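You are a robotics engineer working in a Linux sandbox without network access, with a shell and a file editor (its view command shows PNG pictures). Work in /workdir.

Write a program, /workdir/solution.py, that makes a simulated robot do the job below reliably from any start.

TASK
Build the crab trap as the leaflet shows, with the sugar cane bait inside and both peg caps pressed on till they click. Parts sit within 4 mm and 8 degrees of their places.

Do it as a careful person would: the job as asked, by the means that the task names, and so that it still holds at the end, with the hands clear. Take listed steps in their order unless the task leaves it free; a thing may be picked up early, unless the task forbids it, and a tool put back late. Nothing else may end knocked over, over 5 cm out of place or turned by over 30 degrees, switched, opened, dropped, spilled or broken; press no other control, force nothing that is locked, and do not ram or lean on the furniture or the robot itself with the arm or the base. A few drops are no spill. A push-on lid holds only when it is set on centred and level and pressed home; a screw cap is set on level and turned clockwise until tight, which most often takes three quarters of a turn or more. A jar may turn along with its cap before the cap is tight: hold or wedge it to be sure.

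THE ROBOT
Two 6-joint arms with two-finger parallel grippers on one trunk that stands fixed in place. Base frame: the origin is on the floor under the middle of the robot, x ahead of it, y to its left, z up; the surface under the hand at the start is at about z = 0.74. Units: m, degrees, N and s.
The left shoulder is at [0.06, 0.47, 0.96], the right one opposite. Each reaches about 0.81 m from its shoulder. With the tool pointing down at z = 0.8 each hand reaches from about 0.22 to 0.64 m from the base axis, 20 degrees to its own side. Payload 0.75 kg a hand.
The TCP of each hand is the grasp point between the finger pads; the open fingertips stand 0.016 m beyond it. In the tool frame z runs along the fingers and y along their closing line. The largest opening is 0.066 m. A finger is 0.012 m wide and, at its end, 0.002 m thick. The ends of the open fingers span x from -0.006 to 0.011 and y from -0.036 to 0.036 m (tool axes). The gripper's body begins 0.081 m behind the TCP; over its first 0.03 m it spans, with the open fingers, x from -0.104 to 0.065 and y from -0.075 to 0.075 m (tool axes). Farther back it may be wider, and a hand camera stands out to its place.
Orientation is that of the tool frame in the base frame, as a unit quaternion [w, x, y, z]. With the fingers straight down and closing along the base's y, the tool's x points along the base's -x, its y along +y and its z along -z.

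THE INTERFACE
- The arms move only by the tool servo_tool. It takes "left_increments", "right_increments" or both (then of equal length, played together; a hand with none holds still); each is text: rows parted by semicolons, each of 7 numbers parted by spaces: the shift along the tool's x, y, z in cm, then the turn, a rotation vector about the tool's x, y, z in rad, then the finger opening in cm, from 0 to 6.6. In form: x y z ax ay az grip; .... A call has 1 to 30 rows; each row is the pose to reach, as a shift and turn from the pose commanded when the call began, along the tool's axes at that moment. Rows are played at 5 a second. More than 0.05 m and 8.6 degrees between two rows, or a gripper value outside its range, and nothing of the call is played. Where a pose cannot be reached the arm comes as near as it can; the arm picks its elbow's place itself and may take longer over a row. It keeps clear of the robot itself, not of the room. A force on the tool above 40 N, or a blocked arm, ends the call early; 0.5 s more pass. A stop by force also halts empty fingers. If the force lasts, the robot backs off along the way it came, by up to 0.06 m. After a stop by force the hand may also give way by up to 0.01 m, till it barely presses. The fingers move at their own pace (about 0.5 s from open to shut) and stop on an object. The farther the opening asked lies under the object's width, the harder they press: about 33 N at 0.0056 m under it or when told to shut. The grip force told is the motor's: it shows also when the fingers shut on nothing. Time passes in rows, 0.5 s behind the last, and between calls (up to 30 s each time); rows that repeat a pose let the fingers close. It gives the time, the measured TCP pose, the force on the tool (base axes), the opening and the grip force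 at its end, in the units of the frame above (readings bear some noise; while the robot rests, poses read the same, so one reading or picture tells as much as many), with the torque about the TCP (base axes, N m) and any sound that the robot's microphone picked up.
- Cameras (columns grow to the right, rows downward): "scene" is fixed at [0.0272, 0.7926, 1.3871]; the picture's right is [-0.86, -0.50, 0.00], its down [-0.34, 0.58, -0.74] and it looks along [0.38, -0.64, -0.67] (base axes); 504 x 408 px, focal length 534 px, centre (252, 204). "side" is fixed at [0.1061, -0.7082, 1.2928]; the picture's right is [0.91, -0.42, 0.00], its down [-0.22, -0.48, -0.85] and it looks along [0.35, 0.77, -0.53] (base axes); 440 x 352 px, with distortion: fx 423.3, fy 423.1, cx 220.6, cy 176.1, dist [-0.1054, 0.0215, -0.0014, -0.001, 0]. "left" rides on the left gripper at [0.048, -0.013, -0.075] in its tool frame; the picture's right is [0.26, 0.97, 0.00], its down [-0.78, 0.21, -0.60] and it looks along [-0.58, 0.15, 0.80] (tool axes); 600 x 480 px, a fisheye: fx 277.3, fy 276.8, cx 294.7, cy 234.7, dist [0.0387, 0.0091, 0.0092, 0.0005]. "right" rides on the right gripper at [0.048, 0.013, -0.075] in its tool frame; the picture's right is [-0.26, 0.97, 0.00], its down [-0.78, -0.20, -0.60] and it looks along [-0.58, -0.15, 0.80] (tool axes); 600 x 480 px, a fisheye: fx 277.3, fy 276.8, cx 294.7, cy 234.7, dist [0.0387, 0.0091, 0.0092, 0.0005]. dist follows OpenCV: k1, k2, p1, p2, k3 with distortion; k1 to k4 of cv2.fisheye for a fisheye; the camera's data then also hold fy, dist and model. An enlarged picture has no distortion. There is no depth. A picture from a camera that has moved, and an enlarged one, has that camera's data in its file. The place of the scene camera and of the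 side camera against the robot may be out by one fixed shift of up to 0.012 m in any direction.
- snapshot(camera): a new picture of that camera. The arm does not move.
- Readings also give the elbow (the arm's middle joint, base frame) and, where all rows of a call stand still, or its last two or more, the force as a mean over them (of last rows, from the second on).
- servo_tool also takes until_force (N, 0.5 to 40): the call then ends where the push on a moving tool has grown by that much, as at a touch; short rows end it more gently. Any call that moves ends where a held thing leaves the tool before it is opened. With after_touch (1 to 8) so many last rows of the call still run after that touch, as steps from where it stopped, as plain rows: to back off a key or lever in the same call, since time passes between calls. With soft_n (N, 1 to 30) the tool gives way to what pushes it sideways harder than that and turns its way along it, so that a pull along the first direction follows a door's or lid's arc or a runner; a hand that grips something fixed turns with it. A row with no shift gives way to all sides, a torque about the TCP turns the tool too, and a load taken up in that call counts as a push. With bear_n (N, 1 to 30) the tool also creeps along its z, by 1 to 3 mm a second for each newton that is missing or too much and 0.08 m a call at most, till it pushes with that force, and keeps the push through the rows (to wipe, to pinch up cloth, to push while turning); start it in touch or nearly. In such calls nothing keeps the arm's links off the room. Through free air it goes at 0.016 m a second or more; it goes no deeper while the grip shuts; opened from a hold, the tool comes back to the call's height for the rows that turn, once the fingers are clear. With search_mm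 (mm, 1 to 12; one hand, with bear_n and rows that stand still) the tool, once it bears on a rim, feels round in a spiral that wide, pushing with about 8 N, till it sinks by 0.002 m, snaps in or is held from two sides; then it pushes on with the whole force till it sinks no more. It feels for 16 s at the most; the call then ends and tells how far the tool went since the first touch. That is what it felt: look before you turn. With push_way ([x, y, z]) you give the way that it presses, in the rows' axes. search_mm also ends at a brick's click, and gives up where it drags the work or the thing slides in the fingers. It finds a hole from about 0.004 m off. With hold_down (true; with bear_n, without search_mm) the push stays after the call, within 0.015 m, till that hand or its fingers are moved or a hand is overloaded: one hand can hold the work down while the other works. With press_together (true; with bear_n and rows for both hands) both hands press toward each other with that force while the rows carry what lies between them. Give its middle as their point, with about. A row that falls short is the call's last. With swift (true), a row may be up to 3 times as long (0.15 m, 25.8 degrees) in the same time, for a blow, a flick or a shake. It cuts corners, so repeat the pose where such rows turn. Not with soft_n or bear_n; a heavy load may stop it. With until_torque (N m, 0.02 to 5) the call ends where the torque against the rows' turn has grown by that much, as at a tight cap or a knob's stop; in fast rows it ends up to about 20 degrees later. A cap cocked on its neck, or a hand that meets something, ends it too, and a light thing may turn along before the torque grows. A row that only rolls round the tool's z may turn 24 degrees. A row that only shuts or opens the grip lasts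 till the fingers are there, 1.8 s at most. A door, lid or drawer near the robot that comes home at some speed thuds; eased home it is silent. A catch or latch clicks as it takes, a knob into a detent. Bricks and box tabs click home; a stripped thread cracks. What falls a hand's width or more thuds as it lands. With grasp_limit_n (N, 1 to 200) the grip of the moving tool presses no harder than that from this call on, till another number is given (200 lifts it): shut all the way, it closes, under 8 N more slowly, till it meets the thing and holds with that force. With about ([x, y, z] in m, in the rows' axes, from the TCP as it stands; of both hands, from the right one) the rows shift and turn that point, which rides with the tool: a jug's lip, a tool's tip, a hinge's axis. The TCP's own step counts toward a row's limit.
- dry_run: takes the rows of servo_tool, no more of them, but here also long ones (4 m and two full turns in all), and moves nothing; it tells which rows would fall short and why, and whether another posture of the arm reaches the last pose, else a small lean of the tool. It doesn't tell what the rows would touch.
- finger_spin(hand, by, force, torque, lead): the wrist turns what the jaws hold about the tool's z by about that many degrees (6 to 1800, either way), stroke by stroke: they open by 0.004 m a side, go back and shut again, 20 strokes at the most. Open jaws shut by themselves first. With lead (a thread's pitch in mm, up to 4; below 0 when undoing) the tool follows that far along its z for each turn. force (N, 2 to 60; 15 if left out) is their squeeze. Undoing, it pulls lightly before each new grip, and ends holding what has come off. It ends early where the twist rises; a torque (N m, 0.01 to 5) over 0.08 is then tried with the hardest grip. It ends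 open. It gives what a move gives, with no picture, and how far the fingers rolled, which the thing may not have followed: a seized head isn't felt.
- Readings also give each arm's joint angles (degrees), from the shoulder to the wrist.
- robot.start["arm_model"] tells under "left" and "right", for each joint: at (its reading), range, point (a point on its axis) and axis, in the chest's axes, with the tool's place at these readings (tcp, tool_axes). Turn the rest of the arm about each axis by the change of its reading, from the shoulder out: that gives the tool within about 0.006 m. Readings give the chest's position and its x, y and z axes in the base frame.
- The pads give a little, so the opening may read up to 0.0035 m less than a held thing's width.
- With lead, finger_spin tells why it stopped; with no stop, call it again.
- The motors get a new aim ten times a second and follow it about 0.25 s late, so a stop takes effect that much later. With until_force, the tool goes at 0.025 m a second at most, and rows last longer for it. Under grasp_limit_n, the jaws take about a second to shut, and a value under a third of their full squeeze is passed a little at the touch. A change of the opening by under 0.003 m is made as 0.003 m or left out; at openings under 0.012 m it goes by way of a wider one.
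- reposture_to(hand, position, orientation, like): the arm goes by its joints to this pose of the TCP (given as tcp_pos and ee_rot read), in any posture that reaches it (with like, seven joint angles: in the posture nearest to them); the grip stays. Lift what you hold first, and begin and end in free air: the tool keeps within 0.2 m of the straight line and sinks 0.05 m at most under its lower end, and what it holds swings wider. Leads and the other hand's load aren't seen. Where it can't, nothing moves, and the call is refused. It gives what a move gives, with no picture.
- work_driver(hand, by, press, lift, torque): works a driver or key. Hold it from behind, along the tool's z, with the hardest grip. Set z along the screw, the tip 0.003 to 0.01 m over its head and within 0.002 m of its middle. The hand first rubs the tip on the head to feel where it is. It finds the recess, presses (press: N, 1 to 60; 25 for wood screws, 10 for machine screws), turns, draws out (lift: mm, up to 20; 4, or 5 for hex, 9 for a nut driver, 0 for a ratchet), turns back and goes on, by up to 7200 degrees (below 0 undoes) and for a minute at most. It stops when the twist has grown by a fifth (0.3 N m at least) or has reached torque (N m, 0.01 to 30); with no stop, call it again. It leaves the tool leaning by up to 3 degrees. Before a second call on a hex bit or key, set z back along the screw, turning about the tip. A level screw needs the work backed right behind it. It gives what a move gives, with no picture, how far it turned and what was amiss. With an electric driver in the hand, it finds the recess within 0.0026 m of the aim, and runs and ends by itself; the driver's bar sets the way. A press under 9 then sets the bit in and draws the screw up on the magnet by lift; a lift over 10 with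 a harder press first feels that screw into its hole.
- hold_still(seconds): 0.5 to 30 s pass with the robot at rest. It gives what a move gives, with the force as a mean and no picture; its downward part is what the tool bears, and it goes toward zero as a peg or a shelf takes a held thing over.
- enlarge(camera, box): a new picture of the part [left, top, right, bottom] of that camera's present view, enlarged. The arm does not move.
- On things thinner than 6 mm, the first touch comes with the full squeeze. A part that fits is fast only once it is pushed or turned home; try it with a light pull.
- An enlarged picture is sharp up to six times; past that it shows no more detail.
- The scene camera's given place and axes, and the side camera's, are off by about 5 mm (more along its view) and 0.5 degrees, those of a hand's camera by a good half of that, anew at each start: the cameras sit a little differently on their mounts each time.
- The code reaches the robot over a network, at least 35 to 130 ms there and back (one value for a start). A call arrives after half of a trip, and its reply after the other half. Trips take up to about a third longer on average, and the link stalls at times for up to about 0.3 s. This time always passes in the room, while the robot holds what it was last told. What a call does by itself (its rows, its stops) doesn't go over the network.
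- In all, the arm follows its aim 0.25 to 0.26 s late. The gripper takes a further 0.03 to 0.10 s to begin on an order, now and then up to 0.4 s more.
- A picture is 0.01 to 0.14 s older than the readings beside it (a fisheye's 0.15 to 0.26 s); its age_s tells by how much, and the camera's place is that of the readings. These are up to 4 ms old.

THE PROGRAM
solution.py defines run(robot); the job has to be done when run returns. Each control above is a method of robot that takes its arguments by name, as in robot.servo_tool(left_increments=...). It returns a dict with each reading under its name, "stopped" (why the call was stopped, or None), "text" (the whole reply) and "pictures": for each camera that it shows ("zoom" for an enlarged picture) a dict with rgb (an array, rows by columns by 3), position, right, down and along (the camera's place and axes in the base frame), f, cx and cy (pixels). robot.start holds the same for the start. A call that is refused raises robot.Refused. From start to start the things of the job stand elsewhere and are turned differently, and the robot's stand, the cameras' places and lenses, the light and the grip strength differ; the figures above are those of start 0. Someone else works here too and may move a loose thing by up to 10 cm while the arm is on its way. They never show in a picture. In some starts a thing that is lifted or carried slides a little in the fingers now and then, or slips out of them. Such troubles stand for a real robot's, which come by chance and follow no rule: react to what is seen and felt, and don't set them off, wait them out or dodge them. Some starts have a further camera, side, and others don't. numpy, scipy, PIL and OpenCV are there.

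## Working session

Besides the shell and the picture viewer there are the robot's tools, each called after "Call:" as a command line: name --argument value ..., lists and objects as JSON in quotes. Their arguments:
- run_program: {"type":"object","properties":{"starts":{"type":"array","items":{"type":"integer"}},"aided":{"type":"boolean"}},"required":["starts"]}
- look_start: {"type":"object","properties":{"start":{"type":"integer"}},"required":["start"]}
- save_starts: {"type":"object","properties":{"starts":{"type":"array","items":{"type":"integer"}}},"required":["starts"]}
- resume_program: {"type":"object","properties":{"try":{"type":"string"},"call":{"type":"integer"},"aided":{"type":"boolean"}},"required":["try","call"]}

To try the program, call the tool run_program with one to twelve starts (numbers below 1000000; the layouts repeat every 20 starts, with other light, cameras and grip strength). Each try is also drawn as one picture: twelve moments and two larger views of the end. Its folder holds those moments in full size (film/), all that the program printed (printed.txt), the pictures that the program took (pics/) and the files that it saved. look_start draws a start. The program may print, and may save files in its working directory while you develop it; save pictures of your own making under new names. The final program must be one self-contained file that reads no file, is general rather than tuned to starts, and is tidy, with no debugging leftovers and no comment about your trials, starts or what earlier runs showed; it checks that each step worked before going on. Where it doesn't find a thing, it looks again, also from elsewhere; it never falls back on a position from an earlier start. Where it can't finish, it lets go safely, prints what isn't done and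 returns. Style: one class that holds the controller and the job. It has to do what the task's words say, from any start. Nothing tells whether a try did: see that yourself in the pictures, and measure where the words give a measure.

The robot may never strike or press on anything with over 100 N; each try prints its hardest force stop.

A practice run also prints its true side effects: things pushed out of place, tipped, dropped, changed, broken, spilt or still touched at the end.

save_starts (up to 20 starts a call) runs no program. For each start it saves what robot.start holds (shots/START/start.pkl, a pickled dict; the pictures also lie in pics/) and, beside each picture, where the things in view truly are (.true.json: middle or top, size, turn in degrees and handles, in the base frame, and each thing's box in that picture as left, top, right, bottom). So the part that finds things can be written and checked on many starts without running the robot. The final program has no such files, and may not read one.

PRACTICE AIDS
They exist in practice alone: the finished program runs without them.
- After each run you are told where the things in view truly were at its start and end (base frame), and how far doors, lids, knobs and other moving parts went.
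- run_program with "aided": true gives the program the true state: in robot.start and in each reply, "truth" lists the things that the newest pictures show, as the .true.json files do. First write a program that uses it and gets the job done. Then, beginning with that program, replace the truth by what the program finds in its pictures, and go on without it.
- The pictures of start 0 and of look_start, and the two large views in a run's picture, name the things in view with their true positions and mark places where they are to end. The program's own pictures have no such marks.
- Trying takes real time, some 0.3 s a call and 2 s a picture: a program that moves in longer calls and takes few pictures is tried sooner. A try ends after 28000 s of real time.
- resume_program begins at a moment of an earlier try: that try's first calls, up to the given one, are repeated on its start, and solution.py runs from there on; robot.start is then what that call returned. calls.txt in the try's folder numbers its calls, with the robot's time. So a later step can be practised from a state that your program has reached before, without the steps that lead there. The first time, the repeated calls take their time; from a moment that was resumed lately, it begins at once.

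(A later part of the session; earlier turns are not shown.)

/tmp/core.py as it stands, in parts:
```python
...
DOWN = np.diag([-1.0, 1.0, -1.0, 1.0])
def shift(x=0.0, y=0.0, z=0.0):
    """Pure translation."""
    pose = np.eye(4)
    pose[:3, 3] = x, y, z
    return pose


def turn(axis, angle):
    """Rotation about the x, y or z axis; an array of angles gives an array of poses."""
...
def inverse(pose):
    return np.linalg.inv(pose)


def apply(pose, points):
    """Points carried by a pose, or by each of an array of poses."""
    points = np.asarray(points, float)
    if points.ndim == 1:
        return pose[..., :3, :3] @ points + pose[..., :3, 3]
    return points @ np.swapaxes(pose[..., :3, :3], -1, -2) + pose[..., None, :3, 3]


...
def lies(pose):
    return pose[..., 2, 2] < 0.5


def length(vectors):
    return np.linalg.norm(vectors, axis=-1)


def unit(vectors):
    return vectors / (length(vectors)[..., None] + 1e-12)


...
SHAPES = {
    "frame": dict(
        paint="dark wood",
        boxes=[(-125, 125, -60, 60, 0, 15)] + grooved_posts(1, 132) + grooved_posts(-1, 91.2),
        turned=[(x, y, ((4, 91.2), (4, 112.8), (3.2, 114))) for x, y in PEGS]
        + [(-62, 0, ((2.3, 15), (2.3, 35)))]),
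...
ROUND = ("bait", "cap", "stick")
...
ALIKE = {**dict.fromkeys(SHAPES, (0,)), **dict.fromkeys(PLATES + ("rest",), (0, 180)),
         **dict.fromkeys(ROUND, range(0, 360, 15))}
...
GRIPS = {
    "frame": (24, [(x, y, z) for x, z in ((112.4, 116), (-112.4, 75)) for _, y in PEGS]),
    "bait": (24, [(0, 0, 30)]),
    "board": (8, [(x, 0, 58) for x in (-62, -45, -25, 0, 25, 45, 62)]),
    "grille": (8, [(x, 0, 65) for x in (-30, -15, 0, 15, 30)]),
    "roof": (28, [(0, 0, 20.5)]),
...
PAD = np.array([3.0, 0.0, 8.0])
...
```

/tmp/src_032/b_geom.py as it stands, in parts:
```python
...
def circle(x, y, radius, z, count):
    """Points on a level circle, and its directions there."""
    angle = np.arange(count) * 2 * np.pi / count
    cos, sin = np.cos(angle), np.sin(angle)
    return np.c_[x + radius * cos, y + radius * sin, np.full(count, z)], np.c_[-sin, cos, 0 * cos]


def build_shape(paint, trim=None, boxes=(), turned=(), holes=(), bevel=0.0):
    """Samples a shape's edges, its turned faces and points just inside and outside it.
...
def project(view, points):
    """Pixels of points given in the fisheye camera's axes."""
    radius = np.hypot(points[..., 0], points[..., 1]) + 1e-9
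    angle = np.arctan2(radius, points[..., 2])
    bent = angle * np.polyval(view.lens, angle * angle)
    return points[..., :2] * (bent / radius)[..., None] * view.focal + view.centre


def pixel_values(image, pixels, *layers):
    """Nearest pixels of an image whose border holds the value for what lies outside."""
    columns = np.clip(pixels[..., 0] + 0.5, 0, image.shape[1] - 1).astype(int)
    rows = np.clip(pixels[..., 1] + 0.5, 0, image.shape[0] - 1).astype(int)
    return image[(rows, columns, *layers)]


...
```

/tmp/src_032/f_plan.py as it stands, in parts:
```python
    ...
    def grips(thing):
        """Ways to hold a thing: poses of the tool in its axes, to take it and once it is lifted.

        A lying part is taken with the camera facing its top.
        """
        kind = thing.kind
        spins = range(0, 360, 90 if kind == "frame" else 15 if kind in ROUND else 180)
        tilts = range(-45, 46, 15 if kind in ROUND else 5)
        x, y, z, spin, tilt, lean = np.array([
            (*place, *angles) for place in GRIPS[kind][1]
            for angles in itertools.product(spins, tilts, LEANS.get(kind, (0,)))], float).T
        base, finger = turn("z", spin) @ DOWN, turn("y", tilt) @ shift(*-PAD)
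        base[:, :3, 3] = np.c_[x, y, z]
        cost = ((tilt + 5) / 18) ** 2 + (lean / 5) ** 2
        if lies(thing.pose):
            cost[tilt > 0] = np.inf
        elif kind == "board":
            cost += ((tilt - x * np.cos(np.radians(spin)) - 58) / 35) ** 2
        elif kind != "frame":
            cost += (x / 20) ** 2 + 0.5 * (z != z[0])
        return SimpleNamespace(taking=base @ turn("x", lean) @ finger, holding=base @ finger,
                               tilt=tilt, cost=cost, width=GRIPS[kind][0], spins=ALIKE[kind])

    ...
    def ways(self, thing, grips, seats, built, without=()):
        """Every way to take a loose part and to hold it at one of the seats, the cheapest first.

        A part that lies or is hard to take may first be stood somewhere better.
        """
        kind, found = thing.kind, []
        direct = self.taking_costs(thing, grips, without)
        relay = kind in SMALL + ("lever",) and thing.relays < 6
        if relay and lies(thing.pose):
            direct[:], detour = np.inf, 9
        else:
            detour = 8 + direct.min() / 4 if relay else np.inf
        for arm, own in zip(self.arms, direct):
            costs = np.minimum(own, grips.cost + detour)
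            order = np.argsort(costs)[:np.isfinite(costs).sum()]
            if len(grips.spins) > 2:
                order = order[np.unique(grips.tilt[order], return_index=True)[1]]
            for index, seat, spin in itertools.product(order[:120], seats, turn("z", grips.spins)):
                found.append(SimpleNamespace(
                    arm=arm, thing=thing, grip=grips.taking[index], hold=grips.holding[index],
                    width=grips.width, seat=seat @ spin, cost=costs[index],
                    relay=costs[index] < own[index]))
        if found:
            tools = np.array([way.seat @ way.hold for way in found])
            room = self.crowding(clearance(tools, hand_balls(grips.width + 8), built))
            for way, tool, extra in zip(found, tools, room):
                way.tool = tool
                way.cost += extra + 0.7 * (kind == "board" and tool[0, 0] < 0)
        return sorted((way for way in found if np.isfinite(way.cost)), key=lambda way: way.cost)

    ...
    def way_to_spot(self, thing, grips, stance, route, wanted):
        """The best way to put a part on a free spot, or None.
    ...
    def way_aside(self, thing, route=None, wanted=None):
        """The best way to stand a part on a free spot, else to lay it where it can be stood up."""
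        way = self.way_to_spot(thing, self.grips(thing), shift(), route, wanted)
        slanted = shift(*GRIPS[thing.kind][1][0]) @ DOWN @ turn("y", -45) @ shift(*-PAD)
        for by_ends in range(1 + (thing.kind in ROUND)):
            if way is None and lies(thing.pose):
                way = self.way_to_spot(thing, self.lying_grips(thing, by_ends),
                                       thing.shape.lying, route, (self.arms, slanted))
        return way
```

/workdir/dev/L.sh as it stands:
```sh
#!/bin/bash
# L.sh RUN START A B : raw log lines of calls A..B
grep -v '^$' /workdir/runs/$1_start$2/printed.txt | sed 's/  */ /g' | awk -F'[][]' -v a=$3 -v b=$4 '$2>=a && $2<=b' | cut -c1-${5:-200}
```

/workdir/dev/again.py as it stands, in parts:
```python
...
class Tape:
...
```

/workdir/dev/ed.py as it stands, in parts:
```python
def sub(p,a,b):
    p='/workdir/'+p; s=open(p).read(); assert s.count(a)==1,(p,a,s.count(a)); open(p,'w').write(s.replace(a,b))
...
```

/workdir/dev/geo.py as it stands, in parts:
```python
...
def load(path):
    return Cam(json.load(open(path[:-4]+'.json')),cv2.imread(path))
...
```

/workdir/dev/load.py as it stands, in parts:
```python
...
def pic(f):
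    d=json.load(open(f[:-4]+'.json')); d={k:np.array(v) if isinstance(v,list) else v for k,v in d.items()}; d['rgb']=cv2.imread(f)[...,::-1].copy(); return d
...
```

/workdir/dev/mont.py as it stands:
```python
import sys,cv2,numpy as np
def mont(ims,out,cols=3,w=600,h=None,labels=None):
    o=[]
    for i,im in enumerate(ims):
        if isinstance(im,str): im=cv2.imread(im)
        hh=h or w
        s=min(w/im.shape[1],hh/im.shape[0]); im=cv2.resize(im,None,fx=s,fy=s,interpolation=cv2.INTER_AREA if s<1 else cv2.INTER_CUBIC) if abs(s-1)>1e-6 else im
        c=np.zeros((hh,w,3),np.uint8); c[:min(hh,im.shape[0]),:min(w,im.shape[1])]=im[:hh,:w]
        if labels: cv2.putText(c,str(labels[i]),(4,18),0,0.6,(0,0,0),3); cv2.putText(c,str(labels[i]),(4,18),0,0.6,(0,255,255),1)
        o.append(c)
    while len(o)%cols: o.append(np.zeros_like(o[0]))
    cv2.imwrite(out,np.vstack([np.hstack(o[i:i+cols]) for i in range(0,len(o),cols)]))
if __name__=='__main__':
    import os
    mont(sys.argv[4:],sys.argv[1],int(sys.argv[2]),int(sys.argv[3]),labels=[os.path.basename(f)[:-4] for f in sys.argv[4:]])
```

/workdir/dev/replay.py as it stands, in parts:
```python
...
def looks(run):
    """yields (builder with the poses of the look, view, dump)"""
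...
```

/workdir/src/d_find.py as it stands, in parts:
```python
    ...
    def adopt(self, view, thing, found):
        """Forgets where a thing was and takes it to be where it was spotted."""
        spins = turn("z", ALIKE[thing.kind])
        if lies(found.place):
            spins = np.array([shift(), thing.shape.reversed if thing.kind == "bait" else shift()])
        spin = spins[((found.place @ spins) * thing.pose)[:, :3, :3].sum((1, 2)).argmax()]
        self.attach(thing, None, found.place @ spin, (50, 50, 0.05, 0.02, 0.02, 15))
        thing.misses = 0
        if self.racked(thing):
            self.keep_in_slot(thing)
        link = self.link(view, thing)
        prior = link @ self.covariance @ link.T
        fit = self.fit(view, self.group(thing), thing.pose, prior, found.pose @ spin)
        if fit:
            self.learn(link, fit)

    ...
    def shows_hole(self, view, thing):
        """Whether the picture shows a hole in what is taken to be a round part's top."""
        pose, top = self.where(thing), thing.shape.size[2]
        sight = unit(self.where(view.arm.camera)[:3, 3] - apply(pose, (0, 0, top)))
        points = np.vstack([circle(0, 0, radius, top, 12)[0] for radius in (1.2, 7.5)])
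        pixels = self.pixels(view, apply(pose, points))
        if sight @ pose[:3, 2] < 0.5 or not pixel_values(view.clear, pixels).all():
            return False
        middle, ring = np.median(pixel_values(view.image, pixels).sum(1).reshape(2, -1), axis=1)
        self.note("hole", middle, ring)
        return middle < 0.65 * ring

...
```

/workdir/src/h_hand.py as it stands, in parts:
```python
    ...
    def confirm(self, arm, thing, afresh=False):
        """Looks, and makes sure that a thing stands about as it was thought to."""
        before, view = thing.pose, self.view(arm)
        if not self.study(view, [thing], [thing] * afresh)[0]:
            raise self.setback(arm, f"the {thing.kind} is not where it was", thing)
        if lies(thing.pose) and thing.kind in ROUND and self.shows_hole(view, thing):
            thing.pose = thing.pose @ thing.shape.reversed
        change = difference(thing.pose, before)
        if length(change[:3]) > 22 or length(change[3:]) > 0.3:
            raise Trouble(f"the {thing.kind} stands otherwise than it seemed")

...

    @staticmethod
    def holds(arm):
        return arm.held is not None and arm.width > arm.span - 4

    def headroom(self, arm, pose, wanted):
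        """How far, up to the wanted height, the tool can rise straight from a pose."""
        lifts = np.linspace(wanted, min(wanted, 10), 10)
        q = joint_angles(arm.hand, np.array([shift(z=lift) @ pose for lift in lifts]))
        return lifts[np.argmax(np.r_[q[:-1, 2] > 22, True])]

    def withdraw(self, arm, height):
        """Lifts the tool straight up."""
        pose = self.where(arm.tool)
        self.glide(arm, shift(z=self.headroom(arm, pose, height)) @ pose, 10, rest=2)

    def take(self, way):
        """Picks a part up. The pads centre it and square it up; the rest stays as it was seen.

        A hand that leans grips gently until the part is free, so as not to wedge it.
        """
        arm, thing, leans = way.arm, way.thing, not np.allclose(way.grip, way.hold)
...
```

View /tmp/m.png

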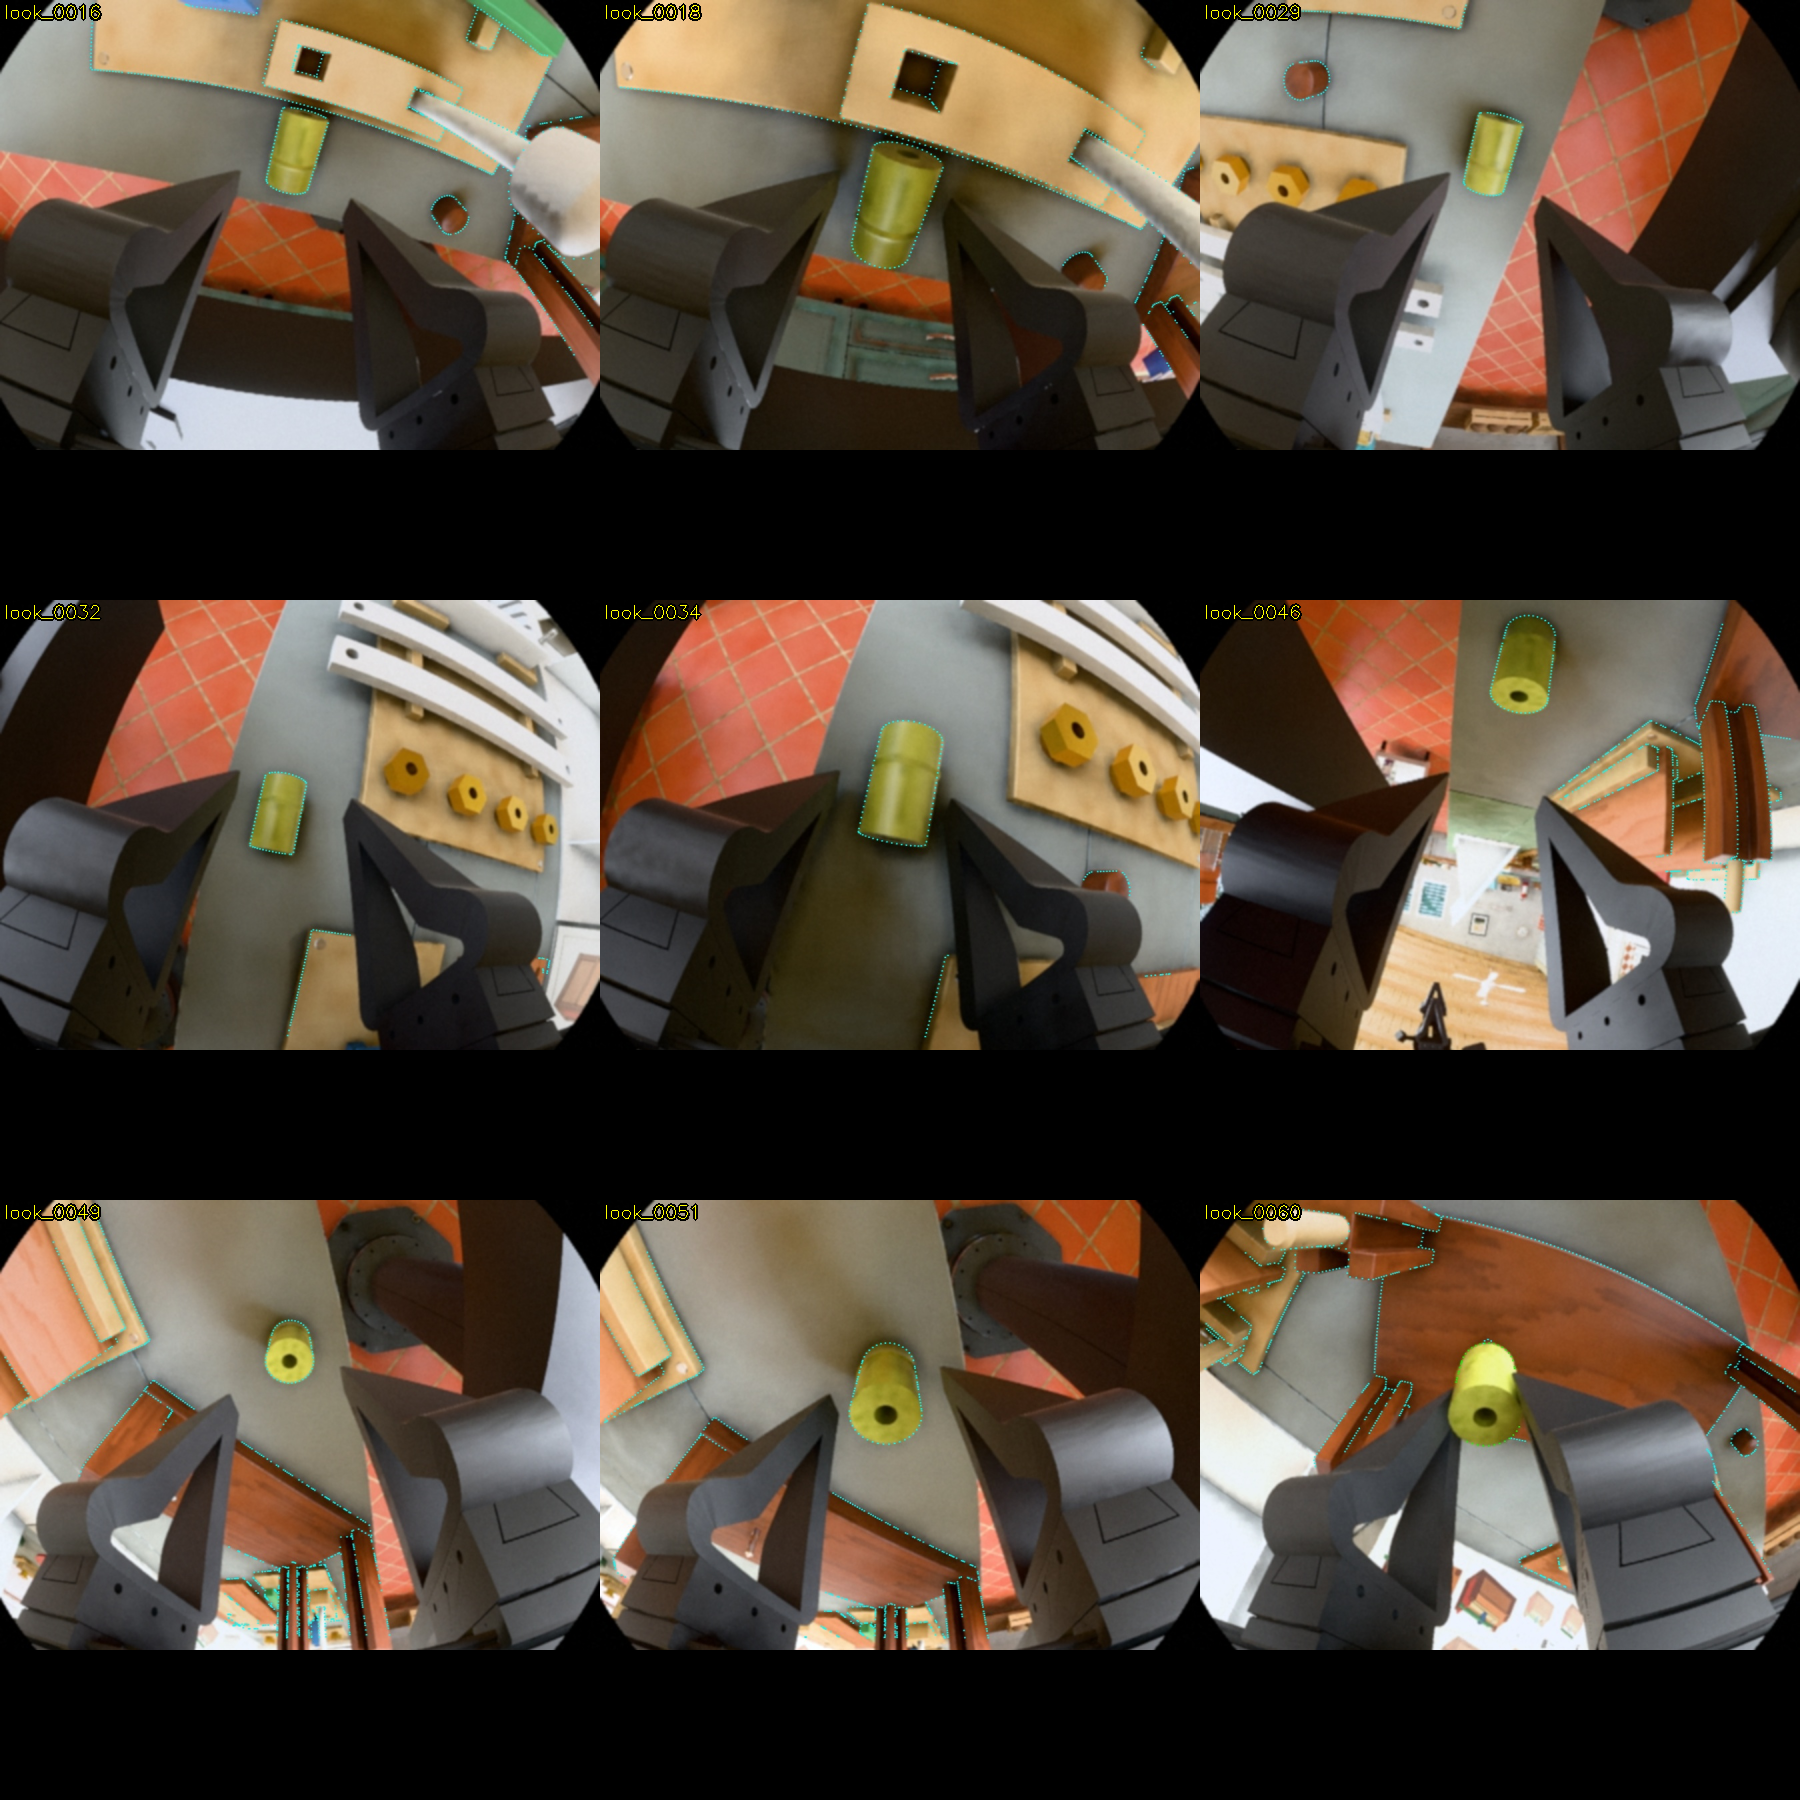

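```bash
cd /workdir; grep -n -B3 -A32 "^def build_shape" src/b_geom.py; cat dev/again.py; cat dev/load.py; ls dev
```

```text
45-    return np.c_[x + radius * cos, y + radius * sin, np.full(count, z)], np.c_[-sin, cos, 0 * cos]
46-
47-
48:def build_shape(paint, trim=None, boxes=(), turned=(), holes=(), bevel=0.0):
49-    """Samples a shape's edges, its turned faces and points just inside and outside it.
50-
51-    An edge sample is a point, the edge's direction and the normals of the two faces there.
52-    The paint is that of the first piece, the trim that of the others where it differs.
53-    """
54-    boxes = np.array(boxes, float).reshape(-1, 6)
55-    edges, inner, faces, cylinders = [], [], [], []
56-    for box in boxes:
57-        points, axes = box_edges(box, 2.0)
58-        along, u, v = (np.eye(3)[(axes + i) % 3] for i in range(3))
59-        quarters = np.array([(1, 1), (1, -1), (-1, -1), (-1, 1)])
60-        around = np.stack([points + 0.2 * (a * u + b * v) + 0.013 * along
61-                           for a, b in quarters])[:, :, None]
62-        solid = ((around > boxes[:, 0::2]) & (around < boxes[:, 1::2])).all(-1).any(-1)
63-        out = -quarters[solid.argmax(0)] * (solid.sum(0) == 1)[:, None]
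64-        edges.append(np.c_[points, along, out[:, :1] * u, out[:, 1:] * v][solid.sum(0) % 2 == 1])
65-        inner.append(box_edges(box + np.tile([2, -2], 3), 8.0)[0])
66-    for x, y, profile in turned:
67-        normals = [(0, -1), *unit(np.diff(profile, axis=0))[:, ::-1] * (1, -1), (0, 1)]
68-        for (r, z), below, above in zip(profile, normals, normals[1:]):
69-            ring, along = circle(x, y, r, z, max(1, round(np.pi * r)))
70-            outward = np.cross(along, (0, 0, 1))
71-            edges.append(np.hstack([ring, along] + [outward * radial + (0, 0, upward)
72-                                                    for radial, upward in (below, above)]))
73-        for (r0, z0), (r1, z1) in zip(profile, profile[1:]):
74-            cylinders.append((x, y, min(r0, r1), z0, z1))
75-            slope = np.array([r1 - r0, z1 - z0])
76-            count = max(1, round(length(slope) / 2))
77-            for r, z in (r0, z0) + np.outer((np.arange(count) + 0.5) / count, slope):
78-                faces.append((x, y, r, z, *unit(slope)))
79-                inner.append(circle(x, y, max(r - 2, 0), z, 5)[0])
80-    edges += [np.pad(np.hstack(circle(*hole, round(np.pi * hole[2]))), ((0, 0), (0, 6)))
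"""Replays a recorded run offline: again(run) gives a builder whose robot answers from the record."""
from load import *
class End(Exception): pass
class Tape:
    class Refused(Exception): pass
    def __init__(s,run,upto=10**9):
        s.d=d=f'/workdir/runs/{run}'; s.C=pickle.load(open(d+'/calls.pkl','rb')); s.n=0; s.upto=upto
        k=int(run.split('start')[1])
        s.files=sorted((f for f in glob.glob(d+'/pics/*.png') if f.endswith(('left.png','right.png')) and '/000_' not in f),key=lambda f:int(f.split('/')[-1].split('_')[0]))
        s.shot={i+1:f for i,f in zip([i for i,c in enumerate(s.C) if c[0]=='snapshot'],s.files)}
        try: s.start=pickle.load(open(d+'/start.pkl','rb'))
        except OSError: s.start=dict(s.C[0][2])
        s.start['pictures']={h:pic(f'{d}/pics/000_{h}.png') for h in HANDS}
    def __getattr__(s,name):
        def call(**kw):
            if s.n>=min(s.upto,len(s.C)): raise End()
            n,k,r=s.C[s.n]; s.n+=1
            if n!=name: raise End('diverged at %d'%s.n)
            if n=='snapshot': r={**r,'pictures':{k['camera']:pic(s.shot[s.n])}}
            return r
        return call
def view_at(b,run,n):
    """the view of call n, with the arm's readings of that time"""
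    t=Tape(run); b.read(next(r for name,k,r in t.C[:n][::-1] if name!='snapshot'))
    return b.view(b.arms[HANDS.index(t.C[n-1][1]['camera'])],pic(t.shot[n]))
import sys,types,glob
sys.path.insert(0,'/workdir/dev')
import numpy as np, cv2, pickle, json, time
np.set_printoptions(suppress=True,linewidth=180,precision=2)
src=''.join(open(f).read() for f in sorted(glob.glob('/workdir/src/[a-y]_*.py')))
open('/tmp/core.py','w').write(src); sys.path.insert(0,'/tmp')
from core import *
import core
from truth import layout,tpose,KIND
from mont import mont
def pic(f):
    d=json.load(open(f[:-4]+'.json')); d={k:np.array(v) if isinstance(v,list) else v for k,v in d.items()}; d['rgb']=cv2.imread(f)[...,::-1].copy(); return d
def start(s): return pickle.load(open(f'/workdir/shots/{s}/start.pkl','rb'))
def draw(b,view,z=1):
    im=cv2.resize(np.clip(view.image*1.2,0,255).astype(np.uint8)[...,::-1],None,fx=z,fy=z,interpolation=cv2.INTER_CUBIC)
    for t in b.things:
        P,D=b.outline(view,[t],b.where(t))
        for u in project(view,apply(inverse(b.where(view.arm.camera)),P)): cv2.circle(im,tuple((((u+.5)*z-.5)*16).astype(int)),int(9*z**.5),(255,255,0),-1,cv2.LINE_AA,4)
    return im
def thaw(f):
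    d,kw=pickle.load(open(f,'rb')); b=CrabTrapBuilder.__new__(CrabTrapBuilder); vars(b).update(d); [vars(a).setdefault('setbacks',[]) for a in b.arms]; return b,kw
L.sh
again.py
basic.py
basic2.py
c0.py
cad.py
calls.py
data6.py
ed.py
errs.py
final.py
finger.pkl
finger0.py
finger1.py
fit6.pkl
fit6.py
fr2.py
fric.py
geo.py
harness.py
jl.py
kin.py
kp.py
load.py
m1.py
m10.py
m2.py
m3.py
m4.py
m5.py
m6.py
m7.py
m8.py
m9.py
mk.sh
mont.py
p.sh
parts.py
reach.py
replay.py
s.sh
showlog.py
smoke.py
sum.py
survey.py
t_bait.py
t_base.py
t_bevel.py
t_body.py
t_crop.py
t_find.py
t_find.sh
t_hit.py
t_near.py
t_paint.py
t_plan.py
t_plan.sh
t_spot.py
t_stiff.py
t_track.py
t_wb.py
tmp.pkl
truth.py
world.py
```

```bash
cd /workdir; sed -n 80,110p src/b_geom.py; cat > dev/t_hole.py <<'EOF'
from again import *
import re
rows=[]
for run in sorted(glob.glob('/workdir/runs/03[1-3]_start*')):
    name=run.split('/')[-1]
    try: L=pickle.load(open(run+'/looks.pkl','rb')); T=Tape(name)
    except Exception as e: print(name,e); continue
    shapes={k:build_shape(**SHAPES[k]) for k in('bait','cap')} if not rows else shapes
    for d in L:
        if d['n'] not in T.shot or (name=='033_start141' and d['n']>500): continue
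        view=None
        for kind,pose,held in d['things']:
            if kind not in('bait','cap') or held or pose[2,3]>752.5+8: continue
            if kind=='bait' and 754<pose[2,3]<757: continue
            top=shapes[kind].size[2]; ray=d['cam'][:3,3]-apply(pose,(0,0,top)); dist=length(ray); c=unit(ray)@pose[:3,2]
            if dist>230 or c<0.2: continue
            if view is None:
                p=pic(T.shot[d['n']]); view=SimpleNamespace(lens=np.r_[p['dist'][::-1],1],focal=np.array([p['f'],p['fy']]),centre=np.array([p['cx'],p['cy']])-.5)
                im=cv2.GaussianBlur(p['rgb'].astype(np.float32),(0,0),.7)
            pts=np.vstack([circle(0,0,r,top,12)[0] for r in(1.2,7.5)])
            px=project(view,apply(inverse(d['cam'])@pose,pts))
            if np.hypot(*(px-view.centre).T).max()>280 or px[:,1].max()>230 or px[:,1].min()<3: continue
            m,r=np.median(pixel_values(im,px).sum(1).reshape(2,-1),axis=1)
            rows.append((name,d['n'],kind,round(dist),round(c,2),int(pose[2,2]<.5),round(m/r,2)))
pickle.dump(rows,open('/tmp/hole.pkl','wb'))
for k in('bait','cap'):
    R=sorted([r for r in rows if r[2]==k],key=lambda r:r[-1]); print(k,len(R)); [print('  ',r) for r in R[:32 if k=='bait' else 14]]
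EOF
cd dev; time python3 t_hole.py
```

```text
    edges += [np.pad(np.hstack(circle(*hole, round(np.pi * hole[2]))), ((0, 0), (0, 6)))
              for hole in holes]
    edges = np.vstack(edges)
    edges = edges[np.unique(np.round(edges[:, :3] + 0.21 * edges[:, 3:6]), axis=0, return_index=True)[1]]
    coats = [list(PAINTS).index(trim if trim and i else paint) for i in range(len(inner))]
    inner = np.vstack([np.c_[points, np.full(len(points), coat)]
                       for points, coat in zip(inner, coats)])
    order = np.random.default_rng(0).permutation
    inner = order(inner)[:70]
    bounds = np.array(list(boxes) + [(x - r, x + r, y - r, y + r, z0, z1)
                                     for x, y, r, z0, z1 in cylinders])
    low, high = bounds[:, 0::2].min(0), bounds[:, 1::2].max(0)
    balls = np.vstack([box_edges(box, 30.0)[0] for box in bounds] + list(map(corners, bounds)))
    return SimpleNamespace(
        bevel=bevel, boxes=boxes, cylinders=cylinders, faces=np.array(faces).reshape(-1, 6),
        edges=order(edges), inner=inner[:, :3], coats=inner[:, 3].astype(int), paint=coats[0],
        outer=order(box_edges(np.c_[low - 5, high + 5].ravel(), 10.0)[0])[:32],
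        bounds=bounds, middle=(low + high) / 2, size=high - low,
        lying=shift(z=high[0]) @ turn("y", 90) @ shift(z=-high[2] / 2),
        reversed=shift(z=high[2]) @ turn("x", 180),
        balls=np.pad(balls, ((0, 0), (0, 1))))


def contour(shape, eye):
    """Points and directions along which the turned faces pass out of sight of the eye."""
    x, y, radius, z, run, rise = shape.faces.T
    dx, dy = eye[0] - x, eye[1] - y
    cosine = (radius + run / rise * (eye[2] - z)) / (np.hypot(dx, dy) + 1e-9)
    found = []
    for side in (1, -1):
        angle = np.arctan2(dy, dx) + side * np.arccos(np.clip(cosine, -1, 1))
bait 34
   ('033_start141', 402, 'bait', 134, np.float64(0.85), 0, np.float32(0.2))
   ('033_start141', 46, 'bait', 121, np.float64(0.62), 0, np.float32(0.21))
   ('033_start141', 49, 'bait', 141, np.float64(0.93), 0, np.float32(0.22))
   ('033_start141', 18, 'bait', 93, np.float64(0.32), 1, np.float32(0.47))
   ('031_start110', 35, 'bait', 125, np.float64(0.89), 0, np.float32(0.99))
   ('031_start111', 17, 'bait', 139, np.float64(0.93), 0, np.float32(0.99))
   ('032_start124', 17, 'bait', 137, np.float64(0.94), 0, np.float32(0.99))
   ('032_start127', 17, 'bait', 85, np.float64(0.85), 0, np.float32(0.99))
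   ('033_start113', 21, 'bait', 138, np.float64(0.98), 0, np.float32(0.99))
   ('031_start102', 15, 'bait', 135, np.float64(0.85), 0, np.float32(1.0))
   ('031_start108', 27, 'bait', 140, np.float64(0.94), 0, np.float32(1.0))
   ('032_start108', 27, 'bait', 139, np.float64(0.94), 0, np.float32(1.0))
   ('032_start120', 15, 'bait', 135, np.float64(0.93), 0, np.float32(1.0))
   ('032_start121', 45, 'bait', 117, np.float64(0.64), 0, np.float32(1.0))
   ('032_start121', 48, 'bait', 131, np.float64(0.94), 0, np.float32(1.0))
   ('032_start125', 15, 'bait', 135, np.float64(0.93), 0, np.float32(1.0))
   ('032_start126', 15, 'bait', 138, np.float64(0.94), 0, np.float32(1.0))
   ('032_start127', 15, 'bait', 129, np.float64(0.95), 0, np.float32(1.0))
   ('032_start129', 17, 'bait', 137, np.float64(0.84), 0, np.float32(1.0))
   ('032_start129', 23, 'bait', 135, np.float64(0.85), 0, np.float32(1.0))
   ('032_start132', 15, 'bait', 133, np.float64(0.93), 0, np.float32(1.0))
   ('032_start134', 15, 'bait', 138, np.float64(0.94), 0, np.float32(1.0))
   ('032_start135', 17, 'bait', 126, np.float64(0.75), 0, np.float32(1.0))
   ('033_start126', 15, 'bait', 138, np.float64(0.94), 0, np.float32(1.0))
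   ('033_start135', 17, 'bait', 125, np.float64(0.75), 0, np.float32(1.0))
   ('033_start136', 14, 'bait', 137, np.float64(0.93), 0, np.float32(1.0))
   ('033_start137', 15, 'bait', 141, np.float64(0.93), 0, np.float32(1.0))
   ('033_start138', 15, 'bait', 137, np.float64(0.94), 0, np.float32(1.0))
   ('033_start139', 27, 'bait', 137, np.float64(0.93), 0, np.float32(1.0))
   ('033_start143', 21, 'bait', 131, np.float64(0.94), 0, np.float32(1.0))
   ('033_start144', 17, 'bait', 134, np.float64(0.94), 0, np.float32(1.0))
   ('033_start148', 19, 'bait', 132, np.float64(0.95), 0, np.float32(1.0))
cap 193
   ('032_start108', 402, 'cap', 124, np.float64(0.67), 0, np.float32(0.66))
   ('033_start138', 244, 'cap', 226, np.float64(0.65), 0, np.float32(0.66))
   ('032_start129', 19, 'cap', 179, np.float64(0.45), 0, np.float32(0.67))
   ('031_start103', 81, 'cap', 201, np.float64(0.66), 0, np.float32(0.69))
   ('033_start139', 29, 'cap', 147, np.float64(0.63), 0, np.float32(0.76))
   ('033_start143', 67, 'cap', 199, np.float64(0.65), 0, np.float32(0.76))
   ('033_start148', 613, 'cap', 118, np.float64(0.69), 0, np.float32(0.77))
   ('031_start110', 130, 'cap', 229, np.float64(0.87), 0, np.float32(0.78))
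   ('032_start129', 17, 'cap', 210, np.float64(0.64), 0, np.float32(0.8))
   ('032_start124', 64, 'cap', 221, np.float64(0.61), 0, np.float32(0.81))
   ('033_start144', 63, 'cap', 218, np.float64(0.61), 0, np.float32(0.81))
   ('033_start138', 15, 'cap', 201, np.float64(0.74), 0, np.float32(0.82))
   ('031_start108', 405, 'cap', 122, np.float64(0.66), 0, np.float32(0.84))
   ('031_start110', 268, 'cap', 136, np.float64(0.98), 0, np.float32(0.84))
real	0m21.030s
user	0m15.144s
sys	0m0.811s
```

```bash
cd /workdir; cat > /tmp/e2.py <<'EOF'
import sys; sys.path.insert(0,'/workdir/dev')
from ed import sub
sub('src/h_hand.py','''        if lies(thing.pose) and thing.kind in ROUND and self.shows_hole(view, thing):
''','''        if thing.kind in ROUND and self.shows_hole(view, thing):
''')
sub('src/d_find.py','''        if sight @ pose[:3, 2] < 0.5 or not''','''        if sight @ pose[:3, 2] < 0.3 or not''')
sub('src/d_find.py','''middle < 0.65 * ring''','''middle < 0.55 * ring''')
sub('src/d_find.py','''        spins = turn("z", ALIKE[thing.kind])
        if lies(found.place):
            spins = np.array([shift(), thing.shape.reversed if thing.kind == "bait" else shift()])
''','''        spins = turn("z", (0,) if lies(found.place) else ALIKE[thing.kind])
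        if thing.kind == "bait":
            spins = np.vstack([spins, spins @ thing.shape.reversed])
''')
sub('src/f_plan.py','''    @staticmethod
    def lying_grips(thing, by_ends):
        """Ways to hold a lying part from above, which serve only to lay it down elsewhere."""
        spin, tilt = np.mgrid[90 * by_ends:360:180, -30:31:10].reshape(2, -1)
        poses = (inverse(thing.shape.lying) @ shift(z=thing.shape.size[0] / 2 + 1) @ turn("z", spin)
                 @ DOWN @ turn("y", tilt) @ shift(*-PAD))
        return SimpleNamespace(taking=poses, holding=poses, tilt=tilt, cost=(tilt / 18) ** 2,
                               width=thing.shape.size[1 + by_ends], spins=(0,))
''','''    @staticmethod
    def slanted_grip(thing):
        """The grip by which a part is turned from lying to standing, or back."""
        return shift(*GRIPS[thing.kind][1][0]) @ DOWN @ turn("y", -45) @ shift(*-PAD)

    def laying_grips(self, thing):
        """Yields ways to hold a lying or upturned part, which serve only to lay it elsewhere."""
        shape = thing.shape
        if thing.pose[2, 2] < -0.5:
            poses = turn("z", ALIKE[thing.kind]) @ shape.reversed @ self.slanted_grip(thing)
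            yield SimpleNamespace(taking=poses, holding=[poses[0]] * len(poses), cost=0.0,
                                  width=shape.size[1])
            return
        for by_ends in range(1 + (thing.kind in ROUND)):
            spin, tilt = np.mgrid[90 * by_ends:360:180, -30:31:10].reshape(2, -1)
            poses = (inverse(shape.lying) @ shift(z=shape.size[0] / 2 + 1) @ turn("z", spin)
                     @ DOWN @ turn("y", tilt) @ shift(*-PAD))
            yield SimpleNamespace(taking=poses, holding=poses, cost=(tilt / 18) ** 2,
                                  width=shape.size[1 + by_ends])
''')
sub('src/f_plan.py','''        slanted = shift(*GRIPS[thing.kind][1][0]) @ DOWN @ turn("y", -45) @ shift(*-PAD)
        for by_ends in range(1 + (thing.kind in ROUND)):
            if way is None and lies(thing.pose):
                way = self.way_to_spot(thing, self.lying_grips(thing, by_ends),
                                       thing.shape.lying, route, (self.arms, slanted))
        return way
''','''        if lies(thing.pose):
            wanted = (self.arms, self.slanted_grip(thing))
            for grips in self.laying_grips(thing):
                way = way or self.way_to_spot(thing, grips, thing.shape.lying, route, wanted)
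        return way
''')
sub('src/f_plan.py','''thing.relays < 6''','''thing.relays < 8''')
EOF
python3 /tmp/e2.py; grep -n "lying_grips" -r src dev/*.py; bash dev/s.sh 033 126 200; bash dev/s.sh 033 148 200;  bash dev/s.sh 033 135 200
```

```text
 == 033_start126 | 13 bait l1 | [23] TROUBLE the frame is not where it was | [27] REVIEW frame [-56.8 -12.9 0 0 0 0] 0.81 | r7 ok | [57] R27 | [78] R16 | 104 board r1 r7 r6 ok | 150 board r2 r7 r6 r6 | [221] TROUBLE the board does not go in | r7 r7 r7 r7 | [297] TROUBLE the board does not go in | [298] TROUBLE the board does not go in | r7 {320 trap 241 0.54/1.0/1} {323 trap 199 0.50/1.0/1} | 326 board r3 r8 r7 ok | 378 grille r7 {381 trap 148 0.56/1.0/2} {383 trap 66 0.43/1.0/7!!} took [-1.8 4.4 -0.5 -0.7 0.1 0] r7 r6 ok | 429 roof l2 r3 r6 {468 trap 49 0.57/1.0/0} ok | 484 cap l3 r6 p6 snap p12 ok | 518 cap l3 r6 snap p6 ok | 549 door r4 r8 ok | 590 rest l1 r6 ok | 627 lever l3 r4 r3 ok | 663 stick l2 r6 r7 ok | [714] FINAL | The crab trap is built. |

 == 033_start148 | 17 bait l1 took [-0.4 0 -1 -0.1 0.2 -3.7] r6 ok | [49] R20 | 79 board r1 r6 r6 r7 r1 r1 | [161] TROUBLE the board does not go home | {167 trap 416 0.35/0.7/12!!} r7 r7 r16 r16 | [239] TROUBLE the board does not go home | r7 r7 r16 r16 | [316] TROUBLE the board does not go home | [317] TROUBLE the board does not go home | r7 | 344 board r1 r7 r6 ok | 393 board r4 r6 r6 ok | [442] R10 | [462] R1 | 462 grille r7 took [-1.5 4.5 -3.2 -0.4 0.5 0] | r7 r7 slid[4.2 2.4 -1.2] ok | 514 roof l2 {519 trap 36 0.59/0.8/0} r6 ok | 547 cap l4 r7 p6 snap p12 ok | [580] ASIDE cap left [544.6 540.5] 7.24 | [595] ASIDE cap left [544.5 530.3] 11.20 | 613 cap l3 r6 p6 snap p12 ok | 643 door r4 r7 ok | 683 rest l2 r4 ok | 714 lever l3 r7 r3 ok | 752 stick l2 r7 r5 | [809] CENTRE [-0.7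 1.1 0.7] | slid[-0.7 -0.1 6.1] ok err [0.2 -2.1 1.3] | [820] FINAL | The crab trap is built. |

 == 033_start135 | [7] REVIEW frame [0.4 0.2 0 0 0 3.1] 0.90 | 15 bait l3 took [0.5 0.6 0.9 -1.8 0.2 -2.8] r8 ok | [50] R16 | 76 board r1 r6 r6 r5 | [128] TROUBLE the right arm does not reach there | [129] TROUBLE the right arm does not reach there | r6 | 152 board r1 r6 r6 r7 ok | [218] R6 | 234 board r6 | r5 r7 ok | [286] R26 | [310] R18 | 338 grille r18 {340 trap 113 0.45/1.0/2!!} {342 trap 37 0.56/1.0/1} r9 r7 ok | 390 roof l3 | [395] REVIEW roof [-2.7 -90 0 0 0 0] 0.93 | [395] TROUBLE the roof stands otherwise than it seemed | 397 roof l2 r4 ok | 428 cap l3 r7 p6 snap p12 ok | 461 cap l3 r7 p6 snap p12 ok | 496 door r5 {499 trap 192 0.56/1.0/1} {501 trap 111 0.59/1.0/3} took [-0.7 -1.6 -2.7 0.3 -0.1 0] r6 ok | 538 rest l3 r8 ok | 579 lever l5 r8 r2 ok | 621 stick l3 | r7 r4 ok | [670] FINAL | The crab trap is built. |
```

```bash
cd /workdir; bash dev/L.sh 033 148 79 172 170 | awk '/rub/{c++; if(c%2)next} {print}'
```

```text
[79] LOOK l trap 292 0.75/0.8/1 frame 265 0.75/0.7/1 
[79] WAY board right 1 grip [59 0 66] [0 0 -1]
[82] LOOK r trap 10 0.74/1.0/0 
[84] LOOK r 
[85] took [0.1 0.1 0.5 -0.1 0.1 -0.2]
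[89] LOOK l trap 411 0.74/0.7/2 frame 386 0.74/0.7/1 rack 23 0.42/1.0/0!! board 149 0.77/0.4/7 | slid [0.4 0 0.4] err [-0.8 -1.8 1.6]
[90] LOOK r trap 279 0.75/1.0/4 frame 280 0.75/1.0/3 board 90 0.77/0.7/14 | slid [0.1 0.2 0.4] err [-0.1 -0.7 1]
[90] off [-1 -1.3 137.5 0 -0.7 -0.9]
[92] LOOK l trap 379 0.75/0.7/1 frame 357 0.75/0.7/4 board 152 0.79/0.4/9 grille 18 0.60/0.0/0!! | slid [0.1 0.2 0.8] err [-1.5 -0.9 1.7]
[93] LOOK r trap 288 0.77/1.0/5 frame 289 0.76/1.0/9 board 88 0.72/0.7/6 | slid [0.1 0.5 0.7] err [-0.2 -0.2 1.2]
[93] off [-2.2 -0.7 125.3 0 -0.3 -0.2]
[98] rub 0.4 [0 -3.1] at [-2.4 -2.4 0.7] F [4 10 1]
[100] rub -2.2 [0 -3.3] at [-1.9 0 -2] F [1 1 1]
[102] rub -4.8 [0 -3.5] at [-1.6 -0.8 -5] F [0 1 1]
[103] LOOK l trap 333 0.74/0.7/0 frame 313 0.74/0.7/0 board 143 0.79/0.5/12 | slid [0.4 0.7 1.4] err [-0.7 -1.9 3]
[104] LOOK r trap 355 0.77/1.0/3 frame 353 0.77/1.0/6 board 86 0.70/0.8/6 | slid [0.1 0.7 1.4] err [-0.4 -1.1 2.4]
[104] off [-0.7 -0.1 111.1 -0.4 -0.8 -0.3]
[106] LOOK l trap 333 0.73/0.7/0 frame 324 0.73/0.7/2 board 131 0.69/0.8/16 (w 125 0.80/12) | slid [5.1 2.9 1.5] err [-5.6 -1.7 4.4]
[107] LOOK r trap 319 0.77/1.0/2 frame 315 0.77/1.0/4 board 81 0.57/0.9/25 (w 80 0.68/15) | slid [4.7 0.9 2] err [-5.3 -0.8 3.2]
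[107] off [6.1 0.2 84.3 0.3 -0.6 -0.2]
[110] LOOK l trap 360 0.74/0.7/1 frame 336 0.74/0.7/2 board 147 0.80/0.5/15 (w 154 0.80/4) | slid [4.6 0.8 1.1] err [-5.3 -1.4 2.4]
[111] LOOK r trap 290 0.77/1.0/1 frame 291 0.77/1.0/1 board 89 0.62/0.8/8 (w 90 0.69/4) | slid [4.6 0.6 1.2] err [-5.3 -1 2.1]
[111] off [-1.6 0.8 125.4 -0.2 0.5 -0.1]
[115] rub 0.4 [0 -3.1] at [-0.8 -3.5 -1.3] F [6 14 0]
[117] rub -2.2 [0 -3.3] at [-2 -3.3 -1.8] F [1 1 2]
[119] rub -4.8 [0 -3.5] at [-1.8 -3.5 -5.7] F [6 11 0]
[120] LOOK l trap 324 0.74/0.7/1 frame 306 0.74/0.7/1 board 141 0.78/0.2/13 | slid [4.6 0.8 1.4] err [-5.6 -2.4 2.1]
[121] LOOK r trap 306 0.76/1.0/6 frame 309 0.76/1.0/18 board 87 0.61/0.8/15 (w 89 0.75/8) | slid [1.5 0.7 1.4] err [-2.5 -0.6 1.6]
[121] off [-4.7 -4.4 110.9 -1.3 -0.3 0]
[123] LOOK l trap 325 0.71/0.7/2 frame 307 0.71/0.7/6 board 127 0.77/0.7/17 (w 129 0.80/10) | slid [1.5 1.5 0.8] err [-1.8 -2.5 3.9]
[124] LOOK r trap 341 0.76/1.0/4 frame 340 0.75/1.0/13 board 90 0.66/0.6/5 (w 86 0.74/3) | slid [1.4 1 0.8] err [-1.8 -1.4 3.1]
[124] off [-4.7 -1.6 90.4 0.2 1.3 -0.1]
[126] LOOK l trap 324 0.72/0.7/9 frame 309 0.68/0.7/45!! rack 60 0.48/0.6/0!! board 127 0.76/0.5/12 bait 10 0.38/0.8/0!! | slid [1.4 1 0] err [-3.9 -0.6 3.1]
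[127] LOOK r trap 338 0.76/1.0/7 frame 365 0.75/1.0/33 board 89 0.64/0.7/5 (w 85 0.75/2) | slid [1.6 0.9 0.1] err [-2.9 -0.6 2.9]
[127] off [-3.9 -1.3 89.7 0.2 1.5 -0.1]
[129] LOOK l trap 328 0.63/0.7/14 (w 325 0.72/1) frame 315 0.72/0.7/1 board 130 0.76/0.7/8 | slid [1.6 1 -0.5] err [-1.3 -1.5 3.8]
[130] LOOK r trap 358 0.74/1.0/2 frame 359 0.74/1.0/7 board 84 0.64/0.8/4 (w 85 0.74/2) | slid [1.6 1 -0.5] err [-1.8 -1.2 2.7]
[130] off [-4.5 0.3 89.8 0.1 1.3 -0.5]
[132] LOOK l trap 344 0.72/0.7/1 frame 331 0.71/0.7/1 board 127 0.73/0.5/12 | slid [1.6 1.1 -1.6] err [-1.5 -0.9 3.1]
[133] LOOK r trap 382 0.75/1.0/1 frame 380 0.75/1.0/3 board 83 0.71/0.6/4 | slid [1.5 1 -1.6] err [-1.4 -0.5 2.9]
[133] off [0.2 -0.2 88.6 0.1 1.2 0.2]
[135] LOOK l trap 344 0.72/0.7/1 frame 332 0.71/0.7/2 board 126 0.71/0.8/5 | slid [1.5 1 -1.6] err [-1.7 -0.8 3.5]
[136] LOOK r trap 376 0.75/1.0/1 frame 373 0.75/1.0/6 board 80 0.68/0.7/4 | slid [1.5 0.9 -1.6] err [-1.8 -0.4 3.4]
[136] off [3.3 -0.4 84.2 -0.1 0 -0.2]
[139] rub 0.4 [0 -3.1] at [3.1 -4.7 -2.5] F [-6 -10 -1]
[141] rub -2.2 [0 -3.3] at [1.9 -3.1 -3.2] F [4 10 -1]
[143] rub -4.8 [0 -3.5] at [1.3 -3.2 -4.4] F [1 3 2]
[145] LOOK l trap 334 0.71/0.7/1 frame 329 0.71/0.7/0 board 115 0.76/0.8/9 | slid [1.5 1.3 -1.4] err [-2.3 -1.2 4.9]
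[146] LOOK r trap 390 0.73/1.0/3 frame 384 0.73/1.0/6 board 80 0.71/0.7/10 | slid [1.2 0.9 -1] err [-1.5 -0.4 4.1]
[146] off [3.5 1.9 68.4 0.3 -0.9 -1.1]
[149] LOOK l trap 325 0.70/0.7/1 frame 321 0.69/0.7/0 board 107 0.77/0.8/13 | slid [1.5 0.9 -2.6] err [-1.2 -2.3 5.5]
[150] LOOK r trap 407 0.73/1.0/7 frame 403 0.73/1.0/20 board 96 0.66/0.8/26 (w 98 0.75/8) | slid [1.7 -0.1 -2.7] err [-0.6 -1.1 3.6]
[150] off [-0.5 1.6 64 0.4 2.6 -0.4]
[151] rub -0.3 [0 3] at [2 3.1 -7.5] F [-4 -10 -5]
[153] LOOK l trap 300 0.69/0.7/0 frame 298 0.69/0.7/0 board 108 0.68/0.8/27 (w 108 0.81/11) | slid [10.5 -2.5 -3.9] err [-7.5 -2.7 6.3]
[154] LOOK r trap 356 0.71/1.0/2 frame 351 0.71/1.0/3 board 104 0.56/0.9/25 (w 101 0.66/15) | slid [10.1 -4.4 -3.3] err [-7.1 -1.8 3.9]
[154] off [6.5 2.3 63.6 0.5 1.6 -1]
[160] LOOK l trap 277 0.70/0.6/6 frame 278 0.70/0.6/4 rack 128 0.50/0.9/0!! board 105 0.71/0.7/54!! (w 107 0.81/8) | slid [15.3 -10.4 -4.6] err [-6.8 -2.9 5.4]
[161] LOOK r trap 398 0.70/1.0/1 frame 397 0.70/1.0/3 board 97 0.61/0.9/28 (w 102 0.67/13) | slid [15 -12.8 -3.8] err [-6.8 -2 3.9]
[161] off [6.2 2.5 63.6 0.4 1.6 -1.2]
[161] TROUBLE the board does not go home
[167] LOOK l trap 416 0.35/0.7/12!! (w 417 0.62/10) frame 395 0.63/0.7/1 rack 25 0.24/0.3/1!! board 135 0.26/0.3/1!! (w 142 0.77/17) | slid [3.3 -20.1 13.8] err [-0.8 1.1
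[168] LOOK r trap 309 0.72/1.0/12 frame 314 0.72/1.0/14 board 103 0.73/0.5/30 (w 102 0.80/9) | slid [3.9 -15.4 12.5] err [-1 -0.4 0.2]
[168] off [-14.3 2.1 126.8 -0.2 -16.3 1.4]
[170] LOOK l trap 363 0.74/0.7/1 frame 342 0.73/0.7/3 board 132 0.75/0.4/13 | slid [4 -15.6 12.7] err [-1.9 -1.9 2.2]
[171] LOOK r trap 312 0.76/1.0/7 frame 311 0.76/1.0/11 board 101 0.69/0.8/9 | slid [4 -15.3 12.4] err [-0.9 -0.9 1.5]
[171] off [-1.7 0.3 127 0.3 -0.2 0]
```

```bash
cd /workdir; R=runs/033_start148; python3 dev/mont.py /tmp/m.png 2 900 $R/look_0103.jpg $R/look_0104.jpg $R/look_0106.jpg $R/look_0107.jpg $R/look_0149.jpg $R/look_0150.jpg
```

```text
(no output)
```

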